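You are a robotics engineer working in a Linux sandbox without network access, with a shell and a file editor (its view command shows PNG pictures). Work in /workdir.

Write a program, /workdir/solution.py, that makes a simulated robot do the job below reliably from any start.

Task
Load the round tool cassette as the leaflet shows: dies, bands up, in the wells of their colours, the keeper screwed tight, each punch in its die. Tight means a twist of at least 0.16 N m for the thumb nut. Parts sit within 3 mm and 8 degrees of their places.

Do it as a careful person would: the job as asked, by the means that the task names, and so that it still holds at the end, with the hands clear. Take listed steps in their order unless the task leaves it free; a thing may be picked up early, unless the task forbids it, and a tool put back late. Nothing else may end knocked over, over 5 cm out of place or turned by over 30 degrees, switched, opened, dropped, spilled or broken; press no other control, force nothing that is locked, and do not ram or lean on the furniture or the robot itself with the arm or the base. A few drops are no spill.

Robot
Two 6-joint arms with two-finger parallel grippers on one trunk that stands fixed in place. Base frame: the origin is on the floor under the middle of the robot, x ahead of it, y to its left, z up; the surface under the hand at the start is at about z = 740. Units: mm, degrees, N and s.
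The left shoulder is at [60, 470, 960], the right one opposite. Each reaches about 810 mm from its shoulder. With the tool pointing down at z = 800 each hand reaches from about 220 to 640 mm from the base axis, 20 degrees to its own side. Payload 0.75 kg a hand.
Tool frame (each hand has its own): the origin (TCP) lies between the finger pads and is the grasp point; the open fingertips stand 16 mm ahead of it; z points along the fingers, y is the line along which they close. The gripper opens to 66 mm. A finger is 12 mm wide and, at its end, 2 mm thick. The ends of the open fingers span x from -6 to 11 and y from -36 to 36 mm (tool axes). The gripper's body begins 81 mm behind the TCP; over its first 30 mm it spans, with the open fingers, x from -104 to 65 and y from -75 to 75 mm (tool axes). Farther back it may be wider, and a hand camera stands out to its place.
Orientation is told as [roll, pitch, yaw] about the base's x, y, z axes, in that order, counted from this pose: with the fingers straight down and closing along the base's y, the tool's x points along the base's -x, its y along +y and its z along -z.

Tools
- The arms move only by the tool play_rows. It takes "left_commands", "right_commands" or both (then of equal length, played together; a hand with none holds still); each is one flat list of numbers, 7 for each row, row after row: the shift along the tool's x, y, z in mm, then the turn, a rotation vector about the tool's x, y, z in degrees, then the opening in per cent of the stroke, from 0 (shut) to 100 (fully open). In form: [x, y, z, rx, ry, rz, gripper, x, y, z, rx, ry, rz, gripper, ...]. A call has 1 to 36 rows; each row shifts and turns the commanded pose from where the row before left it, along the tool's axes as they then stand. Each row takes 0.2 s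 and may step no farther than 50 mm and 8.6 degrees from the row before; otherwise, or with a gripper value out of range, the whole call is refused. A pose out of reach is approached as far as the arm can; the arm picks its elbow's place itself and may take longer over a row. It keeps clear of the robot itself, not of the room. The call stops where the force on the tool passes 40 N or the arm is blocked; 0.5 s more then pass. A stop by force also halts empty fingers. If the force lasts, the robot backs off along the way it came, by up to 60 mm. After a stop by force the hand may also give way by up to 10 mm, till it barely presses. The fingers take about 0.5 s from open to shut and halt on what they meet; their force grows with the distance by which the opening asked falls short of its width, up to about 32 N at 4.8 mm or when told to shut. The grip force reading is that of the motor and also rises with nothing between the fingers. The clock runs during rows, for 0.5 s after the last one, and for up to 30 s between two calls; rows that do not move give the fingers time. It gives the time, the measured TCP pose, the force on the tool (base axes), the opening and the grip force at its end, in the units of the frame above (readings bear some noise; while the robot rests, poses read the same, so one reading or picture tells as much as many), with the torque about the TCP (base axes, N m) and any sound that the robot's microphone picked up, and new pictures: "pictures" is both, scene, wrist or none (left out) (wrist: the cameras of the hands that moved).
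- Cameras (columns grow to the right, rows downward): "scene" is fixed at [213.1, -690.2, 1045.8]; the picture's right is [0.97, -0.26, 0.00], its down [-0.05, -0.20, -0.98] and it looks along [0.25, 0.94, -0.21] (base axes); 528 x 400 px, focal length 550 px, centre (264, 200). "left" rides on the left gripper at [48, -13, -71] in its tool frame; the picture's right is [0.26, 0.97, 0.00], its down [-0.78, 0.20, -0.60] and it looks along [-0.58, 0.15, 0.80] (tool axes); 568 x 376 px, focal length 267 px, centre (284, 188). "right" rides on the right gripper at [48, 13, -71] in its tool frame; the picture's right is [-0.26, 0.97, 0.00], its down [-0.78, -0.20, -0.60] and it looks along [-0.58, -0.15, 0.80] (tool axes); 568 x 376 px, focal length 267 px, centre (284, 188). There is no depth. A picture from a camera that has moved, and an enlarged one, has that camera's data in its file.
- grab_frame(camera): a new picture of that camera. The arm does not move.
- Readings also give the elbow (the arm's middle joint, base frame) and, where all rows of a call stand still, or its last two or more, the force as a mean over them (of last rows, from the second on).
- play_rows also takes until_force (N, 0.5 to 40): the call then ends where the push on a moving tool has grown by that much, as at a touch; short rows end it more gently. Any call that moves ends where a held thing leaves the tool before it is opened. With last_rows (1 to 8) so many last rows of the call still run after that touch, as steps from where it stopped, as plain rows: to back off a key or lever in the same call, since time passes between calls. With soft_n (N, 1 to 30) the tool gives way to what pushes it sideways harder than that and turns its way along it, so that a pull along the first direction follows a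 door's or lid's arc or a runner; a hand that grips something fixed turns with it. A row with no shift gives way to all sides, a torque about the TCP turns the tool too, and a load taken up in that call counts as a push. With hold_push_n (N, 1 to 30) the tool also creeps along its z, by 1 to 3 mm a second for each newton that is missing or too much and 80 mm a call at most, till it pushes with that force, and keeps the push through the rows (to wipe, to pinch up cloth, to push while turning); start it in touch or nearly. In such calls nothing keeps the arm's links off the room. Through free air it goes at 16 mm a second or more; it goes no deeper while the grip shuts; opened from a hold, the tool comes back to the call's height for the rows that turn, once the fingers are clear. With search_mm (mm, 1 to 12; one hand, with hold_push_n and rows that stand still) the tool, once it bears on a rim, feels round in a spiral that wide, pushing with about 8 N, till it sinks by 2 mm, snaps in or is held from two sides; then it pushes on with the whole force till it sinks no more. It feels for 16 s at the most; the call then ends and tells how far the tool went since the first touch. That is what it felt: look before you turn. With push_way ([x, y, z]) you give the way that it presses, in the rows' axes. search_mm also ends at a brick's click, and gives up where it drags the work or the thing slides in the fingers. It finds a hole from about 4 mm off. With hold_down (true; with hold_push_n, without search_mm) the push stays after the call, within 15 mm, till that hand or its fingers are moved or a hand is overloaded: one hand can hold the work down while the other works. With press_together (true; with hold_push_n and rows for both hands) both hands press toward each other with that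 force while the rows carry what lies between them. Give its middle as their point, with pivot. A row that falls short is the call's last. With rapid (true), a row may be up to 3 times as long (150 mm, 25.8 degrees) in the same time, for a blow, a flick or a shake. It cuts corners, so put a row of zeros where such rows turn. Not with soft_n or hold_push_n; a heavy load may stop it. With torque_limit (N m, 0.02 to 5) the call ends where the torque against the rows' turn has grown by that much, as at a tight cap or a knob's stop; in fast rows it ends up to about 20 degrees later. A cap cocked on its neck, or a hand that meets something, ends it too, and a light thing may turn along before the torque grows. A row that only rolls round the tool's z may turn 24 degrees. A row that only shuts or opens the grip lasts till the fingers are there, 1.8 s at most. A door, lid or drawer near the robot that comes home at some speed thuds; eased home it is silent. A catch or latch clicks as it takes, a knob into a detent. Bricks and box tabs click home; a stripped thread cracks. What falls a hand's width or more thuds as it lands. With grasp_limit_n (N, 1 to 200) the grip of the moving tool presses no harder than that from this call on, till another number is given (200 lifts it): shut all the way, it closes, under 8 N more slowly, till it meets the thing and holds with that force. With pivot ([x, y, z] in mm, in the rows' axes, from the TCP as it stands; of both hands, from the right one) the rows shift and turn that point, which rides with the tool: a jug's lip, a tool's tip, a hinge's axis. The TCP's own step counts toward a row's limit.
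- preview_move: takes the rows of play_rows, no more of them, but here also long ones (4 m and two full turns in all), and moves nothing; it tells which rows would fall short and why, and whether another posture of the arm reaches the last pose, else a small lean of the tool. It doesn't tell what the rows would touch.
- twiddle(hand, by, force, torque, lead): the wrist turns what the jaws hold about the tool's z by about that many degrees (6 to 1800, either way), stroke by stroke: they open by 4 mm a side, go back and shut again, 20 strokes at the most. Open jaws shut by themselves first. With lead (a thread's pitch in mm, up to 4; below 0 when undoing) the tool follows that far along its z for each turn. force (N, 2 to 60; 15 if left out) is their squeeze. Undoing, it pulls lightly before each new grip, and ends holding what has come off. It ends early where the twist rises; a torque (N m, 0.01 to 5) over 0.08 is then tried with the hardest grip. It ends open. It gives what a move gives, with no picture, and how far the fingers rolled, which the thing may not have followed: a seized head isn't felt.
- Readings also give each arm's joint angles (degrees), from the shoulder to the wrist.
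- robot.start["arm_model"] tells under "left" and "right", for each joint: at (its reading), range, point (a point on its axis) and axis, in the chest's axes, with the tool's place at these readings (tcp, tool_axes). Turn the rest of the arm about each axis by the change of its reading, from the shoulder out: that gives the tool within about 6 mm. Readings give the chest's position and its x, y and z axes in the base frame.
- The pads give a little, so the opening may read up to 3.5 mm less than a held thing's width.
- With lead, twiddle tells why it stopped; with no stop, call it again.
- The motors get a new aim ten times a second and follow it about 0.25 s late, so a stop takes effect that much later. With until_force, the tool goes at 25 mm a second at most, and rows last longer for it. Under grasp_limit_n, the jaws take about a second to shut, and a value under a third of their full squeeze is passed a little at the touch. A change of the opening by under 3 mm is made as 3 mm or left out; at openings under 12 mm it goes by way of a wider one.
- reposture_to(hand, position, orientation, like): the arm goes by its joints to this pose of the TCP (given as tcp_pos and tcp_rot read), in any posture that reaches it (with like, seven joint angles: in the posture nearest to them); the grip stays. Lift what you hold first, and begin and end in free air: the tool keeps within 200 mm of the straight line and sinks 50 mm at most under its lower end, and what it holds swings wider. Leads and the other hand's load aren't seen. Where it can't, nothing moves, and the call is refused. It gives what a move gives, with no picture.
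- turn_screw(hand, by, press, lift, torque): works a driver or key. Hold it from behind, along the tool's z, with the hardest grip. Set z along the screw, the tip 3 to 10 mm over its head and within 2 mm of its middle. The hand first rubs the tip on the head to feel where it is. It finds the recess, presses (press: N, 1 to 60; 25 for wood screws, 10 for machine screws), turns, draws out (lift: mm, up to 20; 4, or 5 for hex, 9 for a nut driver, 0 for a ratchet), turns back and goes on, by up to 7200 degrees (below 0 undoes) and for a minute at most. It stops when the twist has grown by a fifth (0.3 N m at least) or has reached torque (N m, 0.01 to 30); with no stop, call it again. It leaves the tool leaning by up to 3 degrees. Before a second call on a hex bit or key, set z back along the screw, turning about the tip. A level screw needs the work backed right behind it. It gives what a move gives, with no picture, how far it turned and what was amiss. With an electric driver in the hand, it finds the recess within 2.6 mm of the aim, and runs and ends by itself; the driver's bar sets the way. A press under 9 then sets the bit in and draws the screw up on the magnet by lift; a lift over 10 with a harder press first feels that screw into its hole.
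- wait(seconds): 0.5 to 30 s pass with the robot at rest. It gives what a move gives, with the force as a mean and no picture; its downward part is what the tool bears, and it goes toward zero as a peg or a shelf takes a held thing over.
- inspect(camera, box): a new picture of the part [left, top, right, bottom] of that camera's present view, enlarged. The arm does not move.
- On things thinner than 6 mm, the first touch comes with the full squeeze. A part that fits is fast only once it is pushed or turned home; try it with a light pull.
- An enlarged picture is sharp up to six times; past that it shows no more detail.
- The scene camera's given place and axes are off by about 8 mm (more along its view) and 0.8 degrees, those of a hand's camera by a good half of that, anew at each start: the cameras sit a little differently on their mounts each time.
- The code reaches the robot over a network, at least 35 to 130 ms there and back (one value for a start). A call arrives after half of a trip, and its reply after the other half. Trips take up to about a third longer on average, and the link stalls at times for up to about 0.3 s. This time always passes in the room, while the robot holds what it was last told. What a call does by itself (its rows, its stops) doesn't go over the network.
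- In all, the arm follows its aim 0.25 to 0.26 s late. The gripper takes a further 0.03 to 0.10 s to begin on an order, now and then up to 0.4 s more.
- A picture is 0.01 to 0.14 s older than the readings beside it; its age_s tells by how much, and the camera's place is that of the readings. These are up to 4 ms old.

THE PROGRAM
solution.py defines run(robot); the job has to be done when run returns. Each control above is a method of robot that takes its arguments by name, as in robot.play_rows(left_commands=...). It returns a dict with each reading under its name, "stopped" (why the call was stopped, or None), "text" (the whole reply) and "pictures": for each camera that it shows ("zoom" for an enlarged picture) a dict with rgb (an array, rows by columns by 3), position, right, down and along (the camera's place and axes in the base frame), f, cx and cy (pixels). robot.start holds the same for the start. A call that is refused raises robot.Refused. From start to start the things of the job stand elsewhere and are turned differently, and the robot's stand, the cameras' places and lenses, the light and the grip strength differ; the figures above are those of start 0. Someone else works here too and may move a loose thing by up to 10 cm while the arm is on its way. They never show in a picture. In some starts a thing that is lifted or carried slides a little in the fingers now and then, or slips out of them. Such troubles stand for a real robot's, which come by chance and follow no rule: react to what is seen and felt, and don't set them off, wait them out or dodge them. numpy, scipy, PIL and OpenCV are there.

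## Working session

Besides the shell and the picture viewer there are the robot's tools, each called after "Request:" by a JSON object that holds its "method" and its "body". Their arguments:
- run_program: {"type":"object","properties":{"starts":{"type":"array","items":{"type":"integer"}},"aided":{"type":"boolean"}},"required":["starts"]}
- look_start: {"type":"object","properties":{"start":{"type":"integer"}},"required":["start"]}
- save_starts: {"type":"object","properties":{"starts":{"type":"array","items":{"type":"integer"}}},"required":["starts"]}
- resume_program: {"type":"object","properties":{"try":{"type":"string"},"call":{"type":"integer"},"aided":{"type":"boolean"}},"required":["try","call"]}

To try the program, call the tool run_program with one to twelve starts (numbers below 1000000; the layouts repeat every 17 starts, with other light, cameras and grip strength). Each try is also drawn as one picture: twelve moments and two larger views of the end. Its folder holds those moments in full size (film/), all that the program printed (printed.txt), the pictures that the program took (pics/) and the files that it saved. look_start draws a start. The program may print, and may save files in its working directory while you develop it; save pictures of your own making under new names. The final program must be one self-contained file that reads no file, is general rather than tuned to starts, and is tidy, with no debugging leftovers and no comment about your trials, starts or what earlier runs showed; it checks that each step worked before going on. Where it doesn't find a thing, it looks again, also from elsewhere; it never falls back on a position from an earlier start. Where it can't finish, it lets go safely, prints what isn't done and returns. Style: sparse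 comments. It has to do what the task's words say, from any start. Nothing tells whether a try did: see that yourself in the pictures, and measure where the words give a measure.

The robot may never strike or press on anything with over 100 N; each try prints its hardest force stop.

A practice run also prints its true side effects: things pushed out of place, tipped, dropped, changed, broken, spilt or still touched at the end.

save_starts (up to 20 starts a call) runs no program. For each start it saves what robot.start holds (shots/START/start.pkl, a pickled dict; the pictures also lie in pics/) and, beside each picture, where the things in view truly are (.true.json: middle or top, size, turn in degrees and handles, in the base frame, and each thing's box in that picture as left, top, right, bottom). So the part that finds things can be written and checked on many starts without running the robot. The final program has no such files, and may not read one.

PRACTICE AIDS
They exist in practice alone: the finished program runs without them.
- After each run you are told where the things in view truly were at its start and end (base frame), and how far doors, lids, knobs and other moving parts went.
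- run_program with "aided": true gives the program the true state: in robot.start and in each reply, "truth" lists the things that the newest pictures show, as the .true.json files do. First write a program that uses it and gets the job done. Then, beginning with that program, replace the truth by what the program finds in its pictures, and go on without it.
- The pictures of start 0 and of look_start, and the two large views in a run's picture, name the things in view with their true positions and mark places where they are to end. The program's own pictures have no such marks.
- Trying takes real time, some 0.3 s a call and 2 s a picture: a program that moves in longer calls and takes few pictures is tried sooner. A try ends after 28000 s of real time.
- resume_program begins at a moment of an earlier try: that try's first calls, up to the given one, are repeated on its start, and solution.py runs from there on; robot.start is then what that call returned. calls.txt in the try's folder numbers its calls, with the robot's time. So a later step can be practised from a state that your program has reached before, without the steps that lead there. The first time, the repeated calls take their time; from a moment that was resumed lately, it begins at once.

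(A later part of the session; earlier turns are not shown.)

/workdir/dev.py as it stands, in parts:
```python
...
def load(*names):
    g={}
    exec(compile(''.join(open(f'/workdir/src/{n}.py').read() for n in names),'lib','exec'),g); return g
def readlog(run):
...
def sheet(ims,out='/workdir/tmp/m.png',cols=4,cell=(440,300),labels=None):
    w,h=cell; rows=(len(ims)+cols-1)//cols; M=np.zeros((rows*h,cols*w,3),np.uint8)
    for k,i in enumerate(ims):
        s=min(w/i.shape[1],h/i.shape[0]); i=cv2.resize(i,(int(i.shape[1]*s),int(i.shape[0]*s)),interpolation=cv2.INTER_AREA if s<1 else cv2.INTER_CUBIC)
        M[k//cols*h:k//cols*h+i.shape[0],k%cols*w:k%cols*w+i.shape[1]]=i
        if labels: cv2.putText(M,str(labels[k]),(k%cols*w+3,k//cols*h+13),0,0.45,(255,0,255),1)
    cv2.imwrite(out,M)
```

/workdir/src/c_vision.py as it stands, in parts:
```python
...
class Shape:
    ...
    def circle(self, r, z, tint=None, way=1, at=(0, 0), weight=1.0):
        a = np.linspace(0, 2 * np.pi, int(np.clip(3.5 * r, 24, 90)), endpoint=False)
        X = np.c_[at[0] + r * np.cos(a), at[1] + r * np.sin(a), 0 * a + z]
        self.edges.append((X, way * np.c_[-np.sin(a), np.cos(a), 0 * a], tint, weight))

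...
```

```bash
cd /workdir && cat src/c_vision.py src/d_parts.py src/rec.py dev.py
```

```text
# ---------------------------------------------------------------- pictures

TINTS = {'red': (1.0, -0.7, -0.3), 'yellow': (0.5, 0.5, -1.0), 'blue': (-0.8, -0.2, 1.0),
         'brass': (1.0, 0.0, -1.0), 'dark': (-0.33, -0.33, -0.33)}


class View:
    """A picture, with `T`, the best guess of where its camera stood."""

    def __init__(self, picture, gains=(1, 1, 1)):
        self.rgb = np.asarray(picture['rgb'], np.float32) * np.float32(gains)
        self.f, self.c = picture['f'], np.array([picture['cx'], picture['cy']])
        axes = np.array([picture['right'], picture['down'], picture['along']], float).T
        self.T = pose(Rotation.from_matrix(axes).as_matrix(), picture['position'])
        self.size = np.array(self.rgb.shape[1::-1])
        self.smooth = cv2.GaussianBlur(self.rgb, (0, 0), 0.8)
        self.blockers = []

    def pixel(self, Y):
        return self.f * Y[..., :2] / np.maximum(Y[..., 2:], 1e-3) + self.c

    def project(self, X):
        return self.pixel(apply(inv(self.T), X))

    def ray(self, uv):
        uv = np.asarray(uv, float)
        return np.concatenate([(uv - self.c) / self.f, np.ones(uv.shape[:-1] + (1,))], -1) @ self.T[:3, :3].T

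    def on_level(self, uv, z):
        d = self.ray(uv)
        return self.T[:3, 3] + d * ((z - self.T[2, 3]) / np.minimum(d[..., 2:], -1e-3))

    def inside(self, uv, margin=2):
        return np.all((uv > margin) & (uv < self.size - margin), axis=-1)

    def colours(self, uv):
        grid = (uv.reshape(-1, uv.shape[-2], 2) - 0.5).astype(np.float32)
        found = cv2.remap(self.smooth, grid, None, cv2.INTER_LINEAR, borderMode=cv2.BORDER_REPLICATE)
        return found.reshape(uv.shape[:-1] + (3,))

    def open_to(self, Y):
        """Which points (camera frame) lie in the picture with nothing known before them."""
        seen = (Y[:, 2] > 5) & self.inside(self.pixel(Y))
        for T, solid in self.blockers:
            back = inv(T)
            seen &= ~solid.hides(back[:3, 3], apply(back, Y))
        return seen


class Hull:
    """A convex solid."""

    def __init__(self, corners):
        self.planes = np.unique(ConvexHull(corners).equations.round(3), axis=0)

    def hides(self, eye, X):
        start = self.planes[:, :3] @ eye + self.planes[:, 3]
        rate = (X - eye) @ self.planes[:, :3].T
        t = -start / np.where(np.abs(rate) < 1e-9, 1e-9, rate)
        enter = np.where(rate < 0, t, 0).max(1)
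        leave = np.where(rate >= 0, t, 1).min(1)
        return np.maximum(enter, 0) < np.minimum(leave, 1)


class Shape:
    """A part: upright cylinders that hide things, and the edges that show in pictures.

    An edge is (points, tangents, tint); its tint, if any, lies to the left of its tangent."""

    def __init__(self):
        self.solids, self.edges, self.flanks = [], [], []

    def solid(self, r, low, high, at=(0, 0)):
        self.solids.append((at[0], at[1], r, low, high))

    def circle(self, r, z, tint=None, way=1, at=(0, 0), weight=1.0):
        a = np.linspace(0, 2 * np.pi, int(np.clip(3.5 * r, 24, 90)), endpoint=False)
        X = np.c_[at[0] + r * np.cos(a), at[1] + r * np.sin(a), 0 * a + z]
        self.edges.append((X, way * np.c_[-np.sin(a), np.cos(a), 0 * a], tint, weight))

    def line(self, a, b, tint=None, weight=1.0):
        a, b = np.asarray(a, float), np.asarray(b, float)
        s = np.linspace(0.12, 0.88, int(np.clip(norm(b - a) / 1.5, 4, 20)))[:, None]
        self.edges.append((a + s * (b - a), np.tile(unit(b - a), (len(s), 1)), tint, weight))

    def hexagon(self, flats, z, turn=0.0, weight=1.0):
        corner = lambda k: heading(turn + 60 * k) * flats / math.sqrt(3) + z * EZ
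        for k in range(6):
            self.line(corner(k), corner(k + 1), weight=weight)

    def flank(self, r, low, high, tint=None, weight=1.0):
        self.flanks.append((r, low, high, tint, weight))

    def hides(self, eye, X, grow=0.0):
        d = X - eye
        a = np.maximum((d[:, :2] ** 2).sum(1), 1e-9)
        dz = np.where(np.abs(d[:, 2]) < 1e-9, 1e-9, d[:, 2])
        hidden = np.zeros(len(X), bool)
        for x, y, r, low, high in self.solids:
            o = eye[:2] - (x, y)
            b = d[:, :2] @ o
            root = np.sqrt(np.maximum(b * b - a * (o @ o - (r + grow) ** 2), 0))
            t1, t2 = (low - grow - eye[2]) / dz, (high + grow - eye[2]) / dz
            enter = np.maximum(np.maximum((-b - root) / a, np.minimum(t1, t2)), 0)
            hidden |= enter < np.minimum(np.minimum((-b + root) / a, np.maximum(t1, t2)), 1)
        return hidden

    def outline(self, eye):
        """The edges seen from `eye`: points, tangents, tints, weights, edge numbers."""
        edges = list(self.edges)
        far = math.hypot(eye[0], eye[1])
        for r, low, high, tint, weight in self.flanks:
            if far > r + 1:
                z = np.linspace(low + 0.5, high - 0.5, int(np.clip((high - low) / 1.5, 3, 20)))
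                for side in (1, -1):
                    at = r * heading(bearing(eye) + side * math.degrees(math.acos(r / far)))
                    edges.append((at + z[:, None] * EZ, np.tile(side * EZ, (len(z), 1)), tint, weight))
        each = [len(e[0]) for e in edges]
        X, along = np.vstack([e[0] for e in edges]), np.vstack([e[1] for e in edges])
        tint = np.repeat([TINTS.get(e[2], (0, 0, 0)) for e in edges], each, axis=0)
        weight, number = np.repeat([e[3] for e in edges], each), np.repeat(np.arange(len(edges)), each)
        seen = ~self.hides(eye, X, -0.12)
        return X[seen], along[seen], tint[seen], weight[seen], number[seen]


class Edges:
    """The edges found in a view near those of a shape at pose C (camera frame)."""

    def __init__(self, view, shape, C, reach):
        X, along, tint, weight, number = shape.outline(inv(C)[:3, 3])
        Y = apply(C, X)
        seen = view.open_to(Y)
        self.share = seen.mean() if len(seen) else 0.0
        self.view, self.X, self.weight, self.number = view, X[seen], weight[seen], number[seen]
        if not seen.any():
            return
        Y, tint = Y[seen], tint[seen]
        self.tinted = np.abs(tint).sum(1) > 0
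        self.uv = view.pixel(Y)
        tangent = unit(view.pixel(Y + 0.05 * along[seen] @ C[:3, :3].T) - self.uv)
        self.normal = np.c_[tangent[:, 1], -tangent[:, 0]]
        n = int(math.ceil(reach)) + 2
        steps = np.arange(-n, n + 1.0)
        line = self.uv[:, None] + steps[None, :, None] * self.normal[:, None]
        strip = sum(view.colours(line + k * tangent[:, None]) for k in (-1.5, 0, 1.5)) / 3
        slope = (strip[:, 2:] - strip[:, :-2]) / 2
        level = strip[:, 1:-1].mean(2) + 40
        plain = np.linalg.norm(slope, axis=2) / math.sqrt(3)
        power = np.where(self.tinted[:, None], (slope * tint[:, None]).sum(2), plain)
        left, mid, right = power[:, :-2], power[:, 1:-1], power[:, 2:]
        peak = (mid >= left) & (mid > right) & (mid > 0) & view.inside(line[:, 2:-2])
        self.offset = steps[2:-2] + np.where(peak, 0.5 * (left - right) / np.minimum(left - 2 * mid + right, -1e-6), 0)
        strength = (mid / level[:, 1:-1]) ** 2
        self.strength = np.where(peak, strength / (strength + 0.035 ** 2), 0)

    def match(self, C, spread):
        """For each point: how far its edge lies off, how sure that is, and its place."""
        Y = apply(C, self.X)
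        moved = ((self.view.pixel(Y) - self.uv) * self.normal).sum(1)
        off = self.offset - moved[:, None]
        w = self.strength ** 2 * np.exp(-0.5 * (off / spread) ** 2)
        total = w.sum(1)
        return (w * off).sum(1) / (total + 1e-9), total / (total + 0.15), Y

    def found(self, C, spread):
        if not len(self.X):
            return 0.0
        return float(np.average(self.match(C, spread)[1], weights=self.weight))

    def jacobian(self, C, Y):
        n, f = self.normal, self.view.f
        g = f / Y[:, 2:] * np.c_[n, -(n * Y[:, :2]).sum(1) / Y[:, 2]] @ C[:3, :3]
        return np.c_[g, np.radians(np.cross(self.X, g))]


def slide(view, shape, C, reach):
    """Search the picture within `reach` mm for the shape: its best pose there, and how well it matches."""
    X, along, tint, weight, _ = shape.outline(inv(C)[:3, 3])
    Y = apply(C, X)
    depth = max(Y[:, 2].mean(), 20.0)
    scale = min(1.0, 1.1 * depth / view.f)
    small = cv2.resize(view.rgb, None, fx=scale, fy=scale, interpolation=cv2.INTER_AREA)
    small = cv2.GaussianBlur(small, (0, 0), 0.9)
    level = small.mean(2, keepdims=True) + 40
    gx, gy = (cv2.Sobel(small, cv2.CV_32F, i, 1 - i, scale=0.125) / level for i in (1, 0))
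    uv = view.pixel(Y)
    tangent = view.pixel(Y + 0.05 * along @ C[:3, :3].T) - uv
    angle = np.round(np.arctan2(-tangent[:, 0], tangent[:, 1]) * 8 / np.pi).astype(int) % 16
    n = int(math.ceil(reach * view.f * scale / depth))
    corner = np.floor(uv * scale).astype(int) + n
    usable = (Y[:, 2] > 5) & np.all((corner >= 0) & (corner < np.array(small.shape[1::-1]) + 2 * n), axis=1)
    score, maps = np.zeros((2 * n + 1, 2 * n + 1), np.float32), {}
    for (u, v), a, t, w in zip(corner[usable], angle[usable], tint[usable], weight[usable]):
        key = (a if t.any() else a % 8, tuple(t))
        if key not in maps:
            c, s = math.cos(a * np.pi / 8), math.sin(a * np.pi / 8)
            across, lengthwise = c * gx + s * gy, c * gy - s * gx
            if t.any():
                g = across @ np.float32(t) - 0.8 * np.abs(lengthwise @ np.float32(t))
            else:
                g = np.abs(across).mean(2) - 0.8 * np.abs(lengthwise).mean(2)
            g = np.maximum(g, 0) ** 2
            maps[key] = np.pad(cv2.dilate(g / (g + 0.03 ** 2), np.ones((2, 2))), 2 * n)
        score += w * maps[key][v:v + 2 * n + 1, u:u + 2 * n + 1]
    score = cv2.GaussianBlur(score / weight.sum(), (0, 0), 0.7)
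    v, u = np.unravel_index(score.argmax(), score.shape)
    middle = Y.mean(0)
    moved = np.r_[(view.pixel(middle) + (np.array([u, v]) - n) / scale - view.c) / view.f, 1]
    return shifted(C, unit(moved) * norm(middle) - middle), float(score.max())


def refine(view, shape, C, prior, cov, blur=1.5):
    """Fit the shape's edges, starting at C, which may be `blur` mm off.

    Gives the pose, the information that the edges hold about it, and the share of them found."""
    stiff = np.linalg.inv(cov + 1e-6 * np.eye(6))
    mm = view.f / max(C[2, 3], 20.0)
    fine = max(0.7, 0.13 * mm)
    for spread in np.geomspace(max(blur * mm, 1.5), fine, 5):
        edges = Edges(view, shape, C, 2.5 * spread)
        if len(edges.X) < 12:
            return C, np.zeros((6, 6)), 0.0
        for _ in range(3):
            off, sure, Y = edges.match(C, spread)
            J = edges.jacobian(C, Y)
            w = sure * edges.weight * min(1.0, 120 / len(off)) / spread ** 2
            info = (J.T * w) @ J
            C = C @ twist(np.linalg.solve(info + stiff, J.T @ (w * off) - stiff @ untwist(inv(prior) @ C)))
    return C, info, edges.found(C, fine) * min(1.0, edges.share / 0.35)


def spin(view, shape, C, period):
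    """Turn the shape about its axis to where its edges match best."""
    spread = max(1.0, 0.4 * view.f / C[2, 3])
    turned = [C @ pose(rot(EZ * a)) for a in np.arange(0, period, 4.0)]
    return max(turned, key=lambda T: Edges(view, shape, T, 2.5 * spread).found(T, spread))


# ---------------------------------------------------------------- the parts

WELLS = {'red': 90.0, 'yellow': 210.0, 'blue': 330.0}
WELL_RING, WELL_FLOOR, BASE_TOP, POST_TOP, STUD_TOP = 33.0, 4.0, 18.0, 46.0, 58.0
TIP_LENGTH = 16.0
TIP_WIDTH = {'red': 14.0, 'yellow': 14.2, 'blue': 7.0}


def base_shape():
    s = Shape()
    s.solid(59.9, 0, BASE_TOP - 0.8)
    s.solid(7.5, BASE_TOP, POST_TOP - 0.8)
    s.solid(3.7, POST_TOP, STUD_TOP - 0.8)
    for colour, angle in WELLS.items():
        at = WELL_RING * heading(angle)
        s.circle(22.4, BASE_TOP, colour, 1, at)
        s.circle(18.43, BASE_TOP, colour, -1, at)
    s.circle(59.2, BASE_TOP, weight=0.5)
    s.circle(3.0, STUD_TOP, weight=0.5)
    return s


def die_shape(colour):
    s = Shape()
    s.solid(17.0, 1.0, 25.0)
    s.circle(17.05, 15.0, colour, 1)
    s.circle(17.05, 23.1, colour, -1)
    s.circle(16.0, 26.0)
    s.circle(17.0, 25.0, weight=0.5)
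    s.circle(17.0, 1.0, weight=0.5)
    if colour == 'yellow':
        s.hexagon(15.4, 26.0)
    else:
        s.circle(TIP_WIDTH[colour] / 2 + 1.22, 26.0)
    s.flank(17.05, 15.0, 23.0, colour)
    s.flank(17.0, 1.0, 15.0, weight=0.5)
    return s


def punch_shape(colour):
    s = Shape()
    r = TIP_WIDTH[colour] / 2
    s.solid(9.0, TIP_LENGTH + 0.4, 61.0)
    s.solid(r, 0.3, TIP_LENGTH + 0.4)
    s.circle(9.05, 46.0, colour, 1)
    s.circle(9.05, 58.1, colour, -1)
    s.circle(8.0, 62.0)
    s.circle(9.0, 61.0, weight=0.5)
    s.circle(9.0, TIP_LENGTH + 0.4)
    s.flank(9.05, 46.0, 58.0, colour)
    s.flank(9.0, TIP_LENGTH, 46.0)
    if colour != 'yellow':
        s.circle(r, 0.3)
        s.flank(r, 0.5, TIP_LENGTH)
    return s


def keeper_shape():
    s = Shape()
    s.solid(49.0, 0.5, 4.3)
    s.solid(13.0, 4.3, 16.3)
    s.circle(48.4, 5.0, weight=0.5)
    s.circle(49.0, 4.3)
    s.circle(49.0, 0.5, weight=0.5)
    for angle in WELLS.values():
        s.circle(11.1, 5.0, at=WELL_RING * heading(angle))
    s.circle(12.3, 17.0)
    s.circle(13.0, 5.0, weight=0.5)
    s.hexagon(15.8, 17.0)
    s.flank(13.0, 5.0, 16.0)
    return s


def nut_shape():
    s = Shape()
    s.solid(14.8, 6.2, 15.0)
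    s.solid(8.0, 0.0, 6.2)
    s.circle(14.8, 15.0)
    s.circle(14.8, 6.2, 'brass')
    s.circle(13.8, 16.0, weight=0.5)
    s.circle(5.1, 16.0)
    s.circle(4.1, 15.0)
    s.flank(14.9, 6.2, 15.0, 'brass')
    return s


def finger_corners(gap, grow=0.0):
    """Corners of both fingers in the tool frame, level by level from the tip."""
    levels = [(15.2, -1.3, 8.5, 0.0, 1.8), (-7.0, -8.5, 13.0, 1.8, 11.8), (-24.0, -15.0, 19.0, 3.5, 21.0),
              (-47.0, -27.0, 28.0, 5.5, 29.0), (-62.0, -22.0, 22.0, 6.0, 29.0)]
    return [np.array([[(x, side * (gap / 2 + y), z + grow) for x in (back - grow, front + grow)
                       for y in (inner - grow, outer + grow)] for z, back, front, inner, outer in levels])
            for side in (1, -1)]


def finger_hulls(gap):
    return [Hull(corners.reshape(-1, 3)) for corners in finger_corners(gap, 0.8)]


def fingers_shape(gap):
    s = Shape()
    rim = np.array([(12.8, 11.58, -7.0), (8.45, 1.62, 15.04), (8.45, 0.03, 15.04),
                    (-1.25, -0.13, 14.68), (-14.05, 3.44, -21.0)]) + gap / 2 * EY
    for points in (rim, (rim * (1, -1, 1))[::-1]):
            s.line(a, b, 'dark')
    return s


import pickle, time
np.set_printoptions(precision=2, suppress=True, linewidth=200)
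class Recorder:
    def __init__(s, robot):
        s._r = robot; s.start = robot.start; s.Refused = robot.Refused; s.f = open('log.pkl', 'wb'); s.n = 0
        s.put('start', {}, robot.start)
    def put(s, name, kw, r):
        r = dict(r)
        if r.get('pictures'):
            r['pictures'] = {k: dict(v, rgb=cv2.imencode('.png', np.ascontiguousarray(v['rgb']))[1]) for k, v in r['pictures'].items()}
        pickle.dump((name, kw, r), s.f); s.f.flush()
    def __getattr__(s, name):
        def call(**kw):
            r = getattr(s._r, name)(**kw); s.n += 1; s.put(name, kw, r); return r
        return call


import glob, pickle, sys, os, json
import numpy as np, cv2
np.set_printoptions(precision=2, suppress=True, linewidth=200)
def load(*names):
    g={}
    exec(compile(''.join(open(f'/workdir/src/{n}.py').read() for n in names),'lib','exec'),g); return g
def readlog(run):
    out=[]
    with open(glob.glob(f'/workdir/runs/{run}*')[0]+'/log.pkl','rb') as f:
        while True:
            try: n,kw,r=pickle.load(f)
            except Exception: break
            for v in (r.get('pictures') or {}).values(): v['rgb']=cv2.imdecode(v['rgb'],1)
            out.append((n,kw,r))
    return out
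def draw(view,items,scale=2,crop=None):
    im=np.clip(view.rgb,0,255).astype(np.uint8)[...,::-1]
    im=cv2.resize(im,None,fx=scale,fy=scale,interpolation=cv2.INTER_CUBIC); allu=[]
    for shape,C in items:
        X=shape.outline(np.linalg.inv(C)[:3,3])[0]; Y=X@C[:3,:3].T+C[:3,3]; ok=view.open_to(Y) if len(Y) else []
        for u,o in zip(view.pixel(Y),ok):
            cv2.circle(im,(int((u[0]*scale-0.5)*16),int((u[1]*scale-0.5)*16)),14,(0,255,0) if o else (255,0,255),-1,cv2.LINE_AA,4); allu.append(u)
    if crop is not None and allu:
        a=np.array(allu)*scale; x0,y0=np.maximum(a.min(0)-crop,0).astype(int); x1,y1=(a.max(0)+crop).astype(int); c=im[y0:y1,x0:x1]
        if c.size: im=c
    return im
def sheet(ims,out='/workdir/tmp/m.png',cols=4,cell=(440,300),labels=None):
    w,h=cell; rows=(len(ims)+cols-1)//cols; M=np.zeros((rows*h,cols*w,3),np.uint8)
    for k,i in enumerate(ims):
        s=min(w/i.shape[1],h/i.shape[0]); i=cv2.resize(i,(int(i.shape[1]*s),int(i.shape[0]*s)),interpolation=cv2.INTER_AREA if s<1 else cv2.INTER_CUBIC)
        M[k//cols*h:k//cols*h+i.shape[0],k%cols*w:k%cols*w+i.shape[1]]=i
        if labels: cv2.putText(M,str(labels[k]),(k%cols*w+3,k//cols*h+13),0,0.45,(255,0,255),1)
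    cv2.imwrite(out,M)
```

View /workdir/start0/pics/000_scene.png

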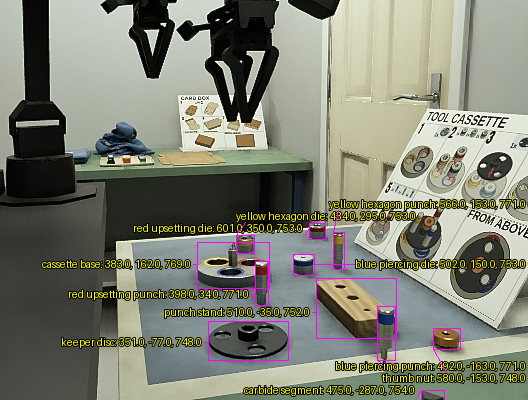

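```bash
cd /workdir && cat > t10.py <<'E'
import json,glob,pickle,numpy as np
for s in range(17):
    t=json.load(open(f'shots/{s}/pics/000_scene.true.json'))
    if s==0: print(json.dumps(t)[:2500])
E
python3 t10.py; ls shots/0 shots/0/pics; tail -40 solution.py
```

```text
{"time_s": 0.0, "things": [{"name": "cassette base", "centre": [383.0, 162.0, 769.0], "size": [120.0, 120.0, 58.0], "yaw": -79.0, "tilt": 0, "foot_top_z": [740.0, 798.0], "box": [197, 242, 269, 288]}, {"name": "red upsetting die", "centre": [601.0, 350.0, 753.0], "size": [34.0, 34.0, 26.0], "yaw": -82.0, "tilt": 0, "foot_top_z": [740.0, 766.0], "box": [309, 223, 325, 239]}, {"name": "red upsetting punch", "centre": [398.0, 34.0, 771.0], "size": [18.0, 18.0, 62.0], "yaw": -154.0, "tilt": 0, "foot_top_z": [740.0, 802.0], "box": [255, 261, 268, 305]}, {"name": "yellow hexagon die", "centre": [434.0, 295.0, 753.0], "size": [34.0, 34.0, 26.0], "yaw": 125.0, "tilt": 0, "foot_top_z": [740.0, 766.0], "box": [236, 235, 254, 253]}, {"name": "yellow hexagon punch", "centre": [566.0, 153.0, 771.0], "size": [18.0, 18.0, 62.0], "yaw": -117.0, "tilt": 0, "foot_top_z": [740.0, 802.0], "box": [333, 232, 344, 269]}, {"name": "blue piercing die", "centre": [502.0, 150.0, 753.0], "size": [34.0, 34.0, 26.0], "yaw": -172.0, "tilt": 0, "foot_top_z": [740.0, 766.0], "box": [293, 254, 314, 275]}, {"name": "blue piercing punch", "centre": [492.0, -163.0, 771.0], "size": [18.0, 18.0, 62.0], "yaw": 17.0, "tilt": 0, "foot_top_z": [740.0, 802.0], "box": [377, 306, 395, 360]}, {"name": "keeper disc", "centre": [351.0, -77.0, 748.0], "size": [98.0, 98.0, 17.0], "yaw": -176.0, "tilt": 0, "foot_top_z": [740.0, 757.0], "box": [208, 321, 288, 360]}, {"name": "thumb nut", "centre": [580.0, -153.0, 748.0], "size": [30.0, 30.0, 16.0], "yaw":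 156.0, "tilt": 0, "foot_top_z": [740.0, 756.0], "box": [433, 328, 460, 349]}, {"name": "punch stand", "centre": [510.0, -35.0, 752.0], "size": [146.0, 56.0, 24.0], "yaw": -90.0, "tilt": 0, "foot_top_z": [740.0, 764.0], "box": [316, 278, 396, 338]}, {"name": "carbide segment", "centre": [345.0, -287.0, 754.0], "size": [12.0, 21.0, 28.0], "yaw": 110.0, "tilt": 0, "foot_top_z": [740.0, 768.0]}, {"name": "carbide segment", "centre": [410.0, -287.0, 754.0], "size": [12.0, 21.0, 28.0], "yaw": -110.0, "tilt": 0, "foot_top_z": [740.0, 768.0]}, {"name": "carbide segment", "centre": [475.0, -287.0, 754.0], "size": [12.0, 21.0, 28.0], "yaw": 40.0, "tilt": 0, "foot_top_z": [740.0, 768.0], "box": [421, 390, 444, 400]}, {"name": "carbide segment", "centre": [345.0, -345.0, 754.0], "size": [12.0, 21.0, 28.0], "yaw": -10.0, "tilt": 0, "foot_top_z": [740.0, 768.0]}, {"name": "carbide segment", "centre": [410.0, -345.0, 754.0], "size": [12.0, 21.0, 28.0], "yaw": 10.0, "tilt"
shots/0:
pics
start.pkl

shots/0/pics:
000_left.json
000_left.png
000_left.true.json
000_right.json
000_right.png
000_right.true.json
000_scene.json
000_scene.png
000_scene.true.json

def jmove(L,q1,rest=2):
    q0=L.chain.inverse(L.aim,L.q); n=1
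    while True:
        A=[L.chain.forward(q0+(q1-q0)*(k/n)) for k in range(n+1)]
        D=np.array([untwist(inv(a)@b) for a,b in zip(A,A[1:])])
        if np.linalg.norm(D[:,:3],axis=1).max()<40 and np.linalg.norm(D[:,3:],axis=1).max()<8: break
        n+=1
    L.send(A[1:]+A[-1:]*rest)
def run(robot):
    robot = Recorder(robot)
    T={t['name']:t for t in robot.start['truth']}
    arms={s:Arm(robot,s) for s in ('left','right')}
    mount={s:inv(arms[s].read)@View(robot.start['pictures'][s]).T for s in arms}
    def go(L,G,yaw):
        q0=L.q.copy(); sg=1 if L.side=='left' else -1
        q0[0]=-sg*bearing(G[:3,3]-L.chain.shoulder); q0[5]=q0[0]+sg*yaw
        q=L.chain.inverse(G,q0)
        if q is None or q[2]<25: print('skip',G[:3,3]); return False
        jmove(L,q); return True
    def shoot(L,X,half):
        Y=apply(inv(L.read@mount[L.side]),X); u=267.2*Y[:2]/Y[2]+[284,188]; h=half*267.2/Y[2]
        robot.inspect(camera=L.side,box=[max(0,u[0]-h*1.5),max(0,u[1]-h),min(568,u[0]+1.5*h),min(376,u[1]+h)])
    def look(L,name,yaw,lean,d,half):
        b=np.array(T[name]['centre']); R=hand_axes(yaw,lean); G=pose(R,b-R@np.array([0,0,d]))
        G[2,3]=max(G[2,3],835)
        if go(L,G,yaw): shoot(L,b,half); print(robot.n,name)
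    L=arms['left']; Rr=arms['right']
    for a in (L,Rr):
        for g in (100,60,30):
            a.opening=g; a.send([a.aim]*4); robot.grab_frame(camera=a.side); robot.inspect(camera=a.side,box=[180,70,400,216])
        a.opening=100
    for name in ['yellow hexagon die','blue piercing die','red upsetting die','yellow hexagon punch']:
        for yaw,lean in [(-20,0),(-50,30)]: look(L,name,yaw,lean,70,40)
    look(L,'cassette base',-45,0,90,50); look(L,'cassette base',-45,40,90,50); look(L,'cassette base',-45,-25,90,40)
    go(L,pose(hand_axes(0,0),[300,300,950]),0)
    for name,h in [('keeper disc',55),('red upsetting punch',42),('blue piercing punch',42),('thumb nut',32)]:
        for yaw,lean in [(50,0),(40,35)]: look(Rr,name,yaw,lean,70,h)
    look(Rr,'keeper disc',50,-25,70,35); look(Rr,'punch stand',50,0,120,70)
    go(Rr,pose(hand_axes(0,15),[520,0,1000]),0); robot.grab_frame(camera='right'); robot.inspect(camera='right',box=[150,150,450,376])
```

```bash
cd /workdir && cat > t10.py <<'E'
import json,glob,pickle,numpy as np,cv2
from dev import *
def truth(s):
    T={}
    for c in ('scene','left','right'):
        for t in json.load(open(f'shots/{s}/pics/000_{c}.true.json'))['things']: T.setdefault(t['name'] if 'carbide' not in t['name'] else t['name']+str(t['centre']),t)
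    return T
if __name__=='__main__':
  ims=[]
  for s in range(17):
    T=truth(s); im=np.full((560,900,3),255,np.uint8)
    P=lambda x,y:(int(470-y),int(720-x))
    st=pickle.load(open(f'shots/{s}/start.pkl','rb'))
    for sd,col in (('left',(0,160,0)),('right',(200,0,200))):
        sh=np.array(st['arm_model'][sd]['point'][1])+st['chest position']
        cv2.circle(im,P(sh[0],sh[1]),590,col,1)
    for n,t in T.items():
        x,y,z=t['centre']; col=(0,0,255) if 'red' in n else (0,200,230) if 'yellow' in n else (255,0,0) if 'blue' in n else (0,100,160) if 'nut' in n else (40,40,40) if 'keeper' in n else (150,150,150)
        if 'stand' in n or 'carb' in n or t['tilt']>10 or 'leaf' in n:
            r=cv2.boxPoints(((x,y),(t['size'][0],t['size'][1]),t['yaw'])); cv2.fillPoly(im,[np.array([P(*p) for p in r])],col if t['tilt']>10 else (120,160,200))
        else: cv2.circle(im,P(x,y),int(t['size'][0]/2),col,-1)
    ims.append(im)
    if s==0: print(list(T))
  sheet(ims,cols=4,cell=(450,280),labels=list(range(17)))
E
python3 t10.py
```

```text
['cassette base', 'red upsetting die', 'red upsetting punch', 'yellow hexagon die', 'yellow hexagon punch', 'blue piercing die', 'blue piercing punch', 'keeper disc', 'thumb nut', 'punch stand', 'carbide segment[345.0, -287.0, 754.0]', 'carbide segment[410.0, -287.0, 754.0]', 'carbide segment[475.0, -287.0, 754.0]', 'carbide segment[345.0, -345.0, 754.0]', 'carbide segment[410.0, -345.0, 754.0]', 'carbide segment[475.0, -345.0, 754.0]']
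```

View /workdir/tmp/m.png

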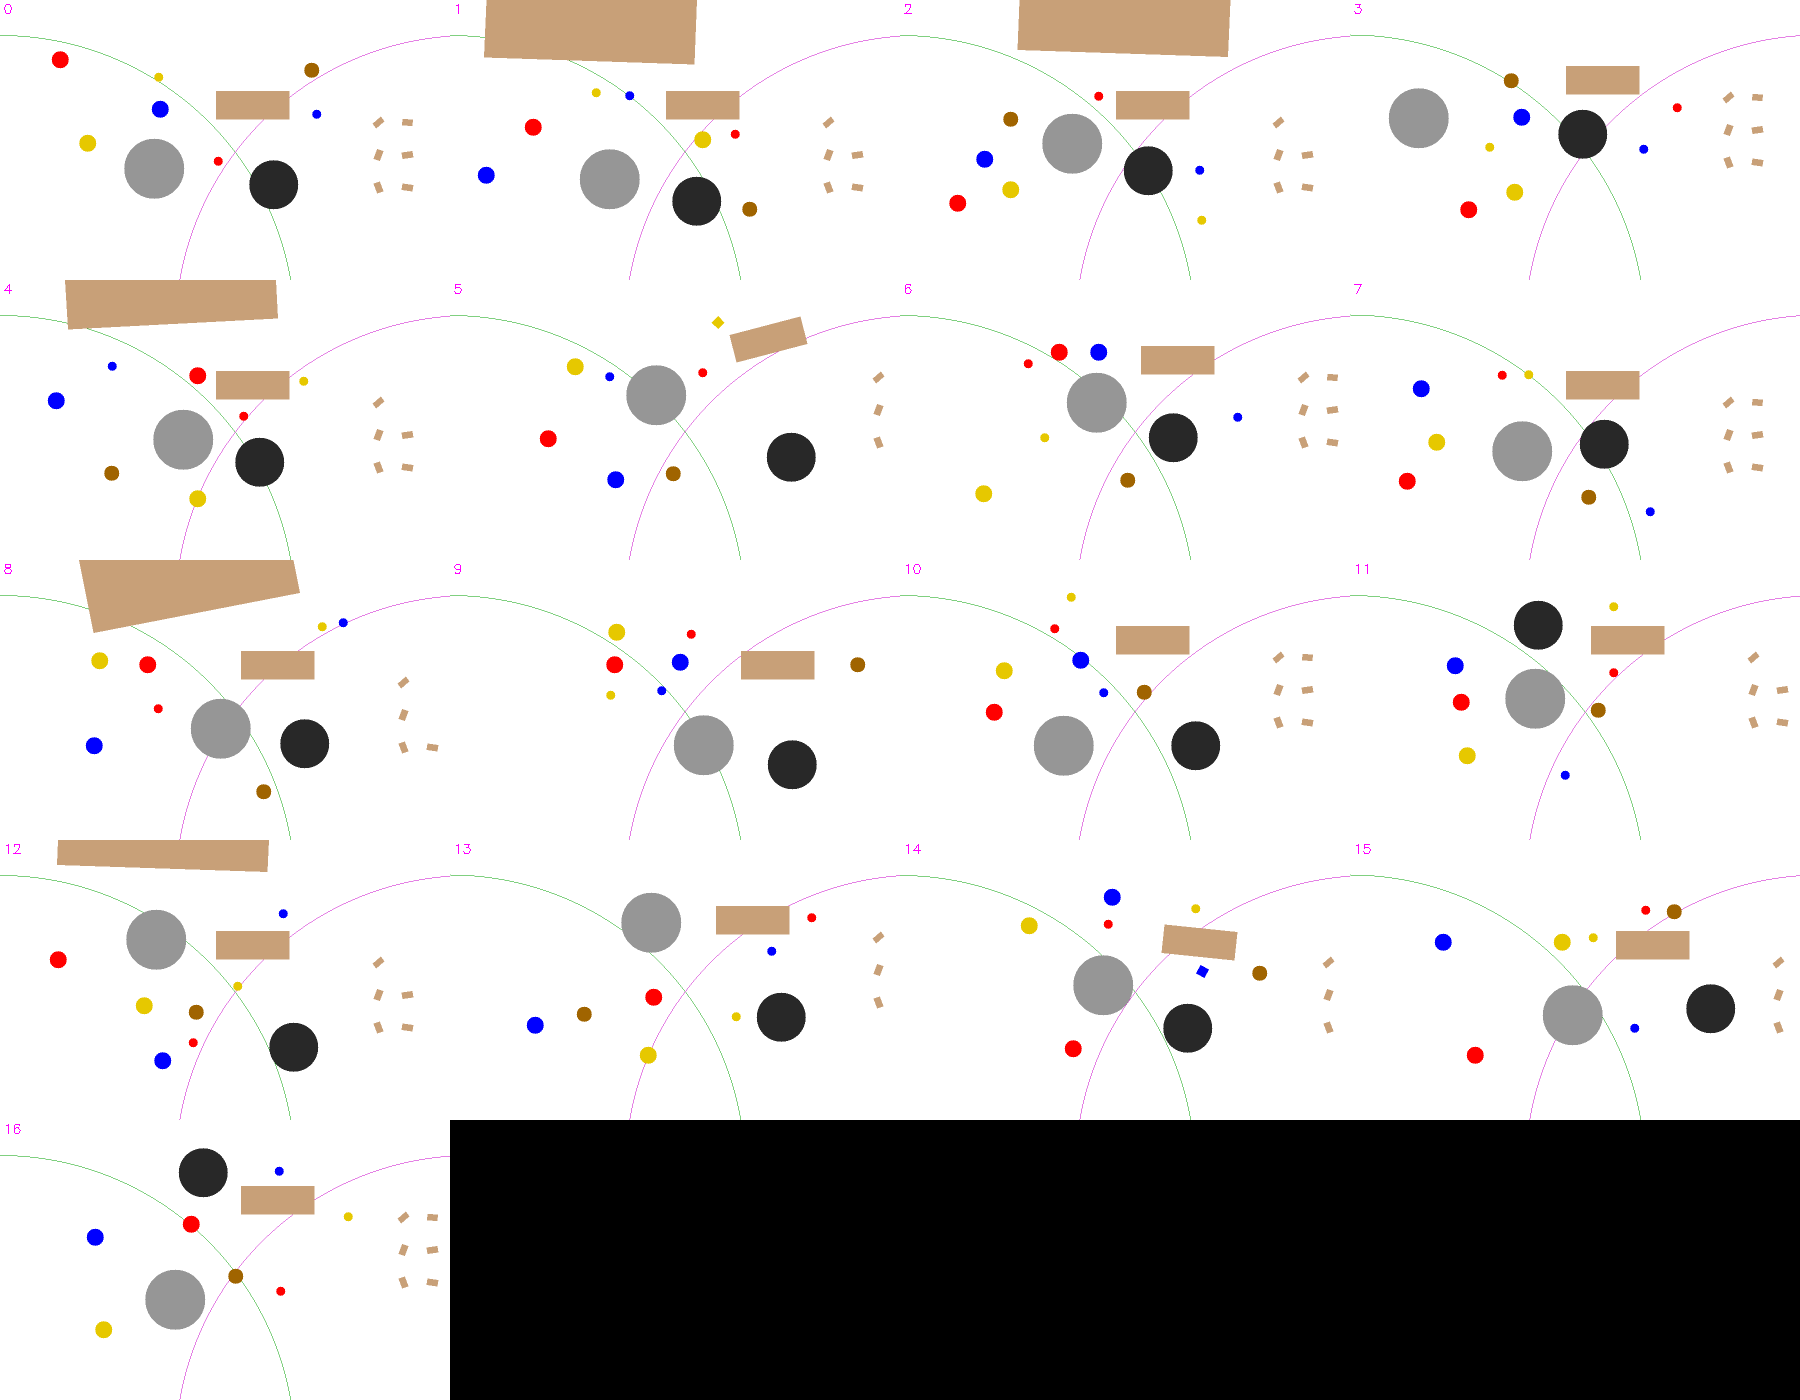

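```bash
cd /workdir && cat t8.py | head -70; cat t5.py | head -40
```

```text
from dev import *
globals().update(load('a_geom','b_arm0','c_vision','d_parts'))
def rd(s,side): return pose(Rotation.from_euler('xyz',s[side+'_tcp_rot'],degrees=True).as_matrix()@DOWN,s[side+'_tcp_pos'])
# nominal mounts
for side,run in (('left','006'),('right','007')):
    A=[];b=[];Rs=[]
    for n,kw,r in readlog(run):
        if side+'_tcp_pos' in r: last=r
        if n in('grab_frame','inspect') and kw['camera']==side:
            c=View(list(r['pictures'].values())[0]).T; t=rd(last,side); A.append(np.c_[t[:3,:3],np.eye(3)]); b.append(c[:3,3]-t[:3,3])
    x=np.linalg.lstsq(np.vstack(A),np.concatenate(b),rcond=None)[0]; print(side,x)
M={}
starts=[pickle.load(open(f'shots/{i}/start.pkl','rb')) for i in range(17)]
for side in ('left','right'):
    m=np.array([untwist(inv(rd(s,side))@View(s['pictures'][side]).T) for s in starts]); print(side,m.mean(0).round(3).tolist(),m.std(0)); M[side]=twist(m.mean(0))
def mk(P,gap):
    s=Shape(); A,B,C,D=P[0:3],P[3:6],np.r_[P[6:8],-8],np.r_[P[8:10],-22]; A2=A+[0,P[10],0]
    for sg in (1,-1):
        f=lambda p:np.array([p[0],sg*(p[1]+gap/2),p[2]])
        for a,b,n in ((C,A2,14),(A2,A,3),(A,B,8),(B,D,14)):
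            a,b=(f(a),f(b)) if sg>0 else (f(b),f(a)); t=np.linspace(.15,.85,n)[:,None]
            s.edges.append((a+t*(b-a),np.tile(unit(b-a),(n,1)),'dark',1.))
    return s
P=np.array([6,0,15.5,-4,0,15.5,14,12,-20,3,2.]); P0=P.copy()
groups=[(side,[(View(s['pictures'][side]),s[side+'_finger_gap'])]) for s in starts[1:] for side in ('left','right')]
log=readlog('007')
for side in ('left','right'):
    g=[]
    for n,kw,r in log[:19]:
        if 'left_tcp_pos' in r: last=r
        if n in('grab_frame','inspect') and kw['camera']==side: g.append((View(list(r['pictures'].values())[0]),last[side+'_finger_gap']))
    groups.append((side,g))
Cs=[inv(M[side]) for side,g in groups]
Pm=np.diag([1/2.5**2]*3+[1/.35**2]*3)
for sp in (10,8,6,5,4,3,3,2,2,1.5,1,1,1,1):
    H=np.eye(11)/3**2; b=(P0-P)/3**2
    for k,(side,g) in enumerate(groups):
        for it in range(3):
            A=Pm.copy(); a=-Pm@untwist(M[side]@Cs[k]); rows=[]
            for v,gap in g:
                s=mk(P,gap); z=v.f/267.2; E=Edges(v,s,Cs[k],2.5*sp*z**.5); off,w,Y=E.match(Cs[k],sp*z**.5); J=E.jacobian(Cs[k],Y); w=w/sp**2/z/2; A+=(J.T*w)@J; a+=J.T@(w*off); rows.append((v,gap,off,w,J))
            if it<2: Cs[k]=Cs[k]@twist(np.linalg.solve(A,a))
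        Bm=np.zeros((11,6))
        for v,gap,off,w,J in rows:
            X=lambda P:np.vstack([e[0] for e in mk(P,gap).edges]); seen=v.open_to(apply(Cs[k],X(P)))
            D=np.array([((X(P+1e-4*e)-X(P))[seen]/1e-4*J[:,:3]).sum(1) for e in np.eye(11)]).T
            H+=(D.T*w)@D; b+=D.T@(w*off); Bm+=(D.T*w)@J
        H-=Bm@np.linalg.solve(A,Bm.T); b-=Bm@np.linalg.solve(A,a)
    P=P+np.linalg.solve(H,b)
print(P,np.sqrt(np.diag(np.linalg.inv(H))))
E=np.array([untwist(inv(M[side])@inv(C)) for (side,g),C in zip(groups,Cs)]); print(E[-2:]); print(E[0::2].mean(0),E[1::2].mean(0),E.std(0))
for (side,g),C in list(zip(groups,Cs))[-2:]:
    for v,gap in g:
        e=Edges(v,mk(P,gap),C,4); off,w,_=e.match(C,1.5); print(side,gap,w.mean().round(2),np.sqrt((w*off**2).sum()/w.sum()).round(2),end='; ')
sel=[(groups[-2][1][i],Cs[-2]) for i in (1,3,5)]+[(groups[-1][1][i],Cs[-1]) for i in (3,)]+[(groups[k][1][0],Cs[k]) for k in (0,1,4,7)]
sheet([draw(v,[(mk(P,gap),C)],2,10) for (v,gap),C in sel],cols=4,cell=(470,280))
from dev import *
globals().update(load('a_geom','c_vision','d_parts'))
exec(open('t4.py').read().split("S={")[0].split("\n",2)[2])
def mk(n,P):
    s=Shape(); c=n.split()[0]; g=lambda k:P[k]
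    if 'base' in n:
        h=g('b_h'); s.solid(59,0,h-.1); s.solid(8,h,g('b_post')-1); s.solid(3,46,57.8)
        for col,a in WELLS.items():
            at=g('b_rho')*heading(a); s.circle(g('b_ro'),h,col,1,at); s.circle(g('b_ri'),h,col,-1,at); s.circle(g('b_well'),h-g('b_wc'),None,1,at,weight=.5)
        s.circle(60-g('b_c'),h); s.circle(60,h-g('b_c'));s.circle(g('b_stud'),58); s.hexagon(g('b_hex'),g('b_post')); s.hexagon(g('b_hex2'),g('b_post2')); s.hexagon(g('b_hex2'),h); s.circle(60,0.3); s.flank(60,1,15)
    elif 'die' in n:
        s.solid(17,.5,24.3); s.circle(g('d_br'),g('d_b0'),c,1); s.circle(g('d_br'),g('d_b1'),c,-1); s.circle(17-g('d_c'),26); s.circle(17,26-g('d_c2')); s.circle(17,g('d_foot'))
        if c=='yellow': s.hexagon(g('d_y'),26); s.hexagon(g('d_yi'),26-g('d_hc'))
        else: s.circle(g('d_'+c[0]),26); s.circle(g('d_'+c[0]+'i'),26-g('d_hc'))
        s.flank(g('d_br'),15,22,c); s.flank(17,1,14)
    elif 'punch' in n:
        r=g('p_'+c[0]); L=g('p_L'); s.solid(9,L,60.3); s.solid(r,1,L)
        s.circle(g('p_br'),g('p_b0'),c,1); s.circle(g('p_br'),g('p_b1'),c,-1); s.circle(9-g('p_c'),62); s.circle(9,62-g('p_c2')); s.circle(9,L); s.circle(r,g('p_foot'))
        s.flank(g('p_br'),47,57,c); s.flank(9,18,45); s.flank(r,1,14)
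    elif 'keeper' in n:
        t=g('k_t'); s.solid(48.3,.3,t-.5); s.solid(g('k_hub'),t,15.5); s.circle(49-g('k_c'),t); s.circle(49,t-g('k_c')); s.circle(49,.3)
        for a in WELLS.values(): s.circle(g('k_hole'),t,at=g('k_rho')*heading(a))
        s.circle(g('k_hub')-g('k_hc'),17); s.circle(g('k_hub'),17-g('k_hc')); s.circle(g('k_hub'),t); s.hexagon(g('k_hex'),17); s.flank(g('k_hub'),5,15)
    else:
        s.solid(14.9,g('n_z0'),14.5); s.solid(g('n_col'),0,5); s.circle(15,g('n_z1')); s.circle(15,g('n_z0'),'brass'); s.circle(g('n_top'),16); s.circle(g('n_hole'),16); s.circle(g('n_hi'),16-g('n_hc')); s.circle(g('n_col'),.3); s.flank(15,6.5,14,'brass')
    return s
P=dict(b_h=18,b_post=46,b_post2=44.5,b_rho=32,b_ro=22.4,b_ri=18.9,b_well=17.4,b_wc=1.5,b_c=1,b_stud=3,b_hex=12,b_hex2=14,d_br=17.1,d_b0=14.5,d_b1=22.8,d_c=1.3,d_c2=1.3,d_foot=1,d_y=15.5,d_yi=13.5,d_r=8.2,d_ri=7.2,d_b=4.7,d_bi=3.7,d_hc=1,
 p_r=7,p_y=7,p_b=3.5,p_L=16,p_br=9.1,p_b0=46,p_b1=58,p_c=1.2,p_c2=1.2,p_foot=.7,k_t=4,k_hub=13,k_c=.5,k_hole=11.5,k_rho=32,k_hc=1,k_hex=15.5,n_z0=6,n_z1=14.7,n_col=9,n_top=13.8,n_hole=5,n_hi=4,n_hc=1)
P={k:v+0.0013 for k,v in P.items()}; P0=dict(P)
items=[(n,View(p),C) for n,p,C in pickle.load(open('tmp/items.pkl','rb'))]
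Cs=pickle.load(open('tmp/C.pkl','rb')); pics=[r['pictures']['left'] for a,b,r in readlog('006') if a=='grab_frame']
items+=[('cassette base',View(p),C) for k,(p,C) in enumerate(zip(pics,Cs)) if k<10]
keys=list(P)
for sp in (3,3,2,2,1.5,1.5,1,1,1):
    H=np.eye(len(keys))/1.0**2; b=np.array([P0[k]-P[k] for k in keys])/1.0**2; new=[]
    for n,v,C in items:
        s=mk(n,P); C,E=fit(v,s,C,(sp,),rs=1 if v.f<2000 else 0.2); E=Edges(v,s,C,3*sp); off,w,Y=E.match(C,sp); J=E.jacobian(C,Y); eye=inv(C)[:3,3]
        X0=s.outline(eye)[0]; seen=v.open_to(apply(C,X0)); D=np.zeros((len(off),len(keys)))
        for i,k in enumerate(keys):
            if k[0]!={'base':'b','die':'d','punch':'p','disc':'k','nut':'n'}[n.split()[-1]]: continue
```

```bash
cd /workdir && cat > t11.py <<'E'
from dev import *
L=readlog('007')
ims=[];lab=[]
for k,(n,kw,r) in enumerate(L):
    for c,v in (r.get('pictures') or {}).items():
        if k>0: ims.append(v['rgb'][...,::-1]); lab.append(f'{k} {c}')
print(len(ims))
sheet(ims[12:],cols=6,cell=(320,213),labels=lab[12:])
print(L[5][2]['text'][:1500] if 'text' in L[5][2] else L[5][2].keys())
print(L[1][2]['text'][:1500])
E
python3 t11.py
```

```text
30
taken
clock: 1.5
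left_tcp_pos: [262.2, 124.5, 1077.8]
left_tcp_rot: [0.4, 0.2, 0.0]
left_force: [3.4, -5.0, 3.6]
left_mean force: [2.44, -4.17, 4.38]
left_torque: [0.37, 0.19, -0.02]
left_finger_gap: 66.0
left_finger_force: 0.0
left_joint angles: [59.6, 8.5, 0.0, 75.8, 0.0, 96.1, 59.6]
left_elbow: [111.9, 381.1, 1248.1]
right_tcp_pos: [338.9, -101.9, 1026.8]
right_tcp_rot: [-0.7, 0.5, 0.0]
right_force: [-4.1, -5.2, -3.6]
right_mean force: [-4.16, -5.66, -3.96]
right_torque: [0.26, -0.13, 0.01]
right_finger_gap: 66.0
right_finger_force: 0.2
right_joint angles: [52.8, 21.4, 0.0, 66.8, 0.0, 92.7, 52.8]
right_elbow: [160.0, -338.0, 1216.9]
left joints allow a turn about the tool's z of: [230.0, -110.0]
chest position: [0.0, -0.2, 959.9]
chest axes: [[1.0, 0.0, 0.0], [0.0, 1.0, 0.0], [0.0, 0.0, 1.0]]
```

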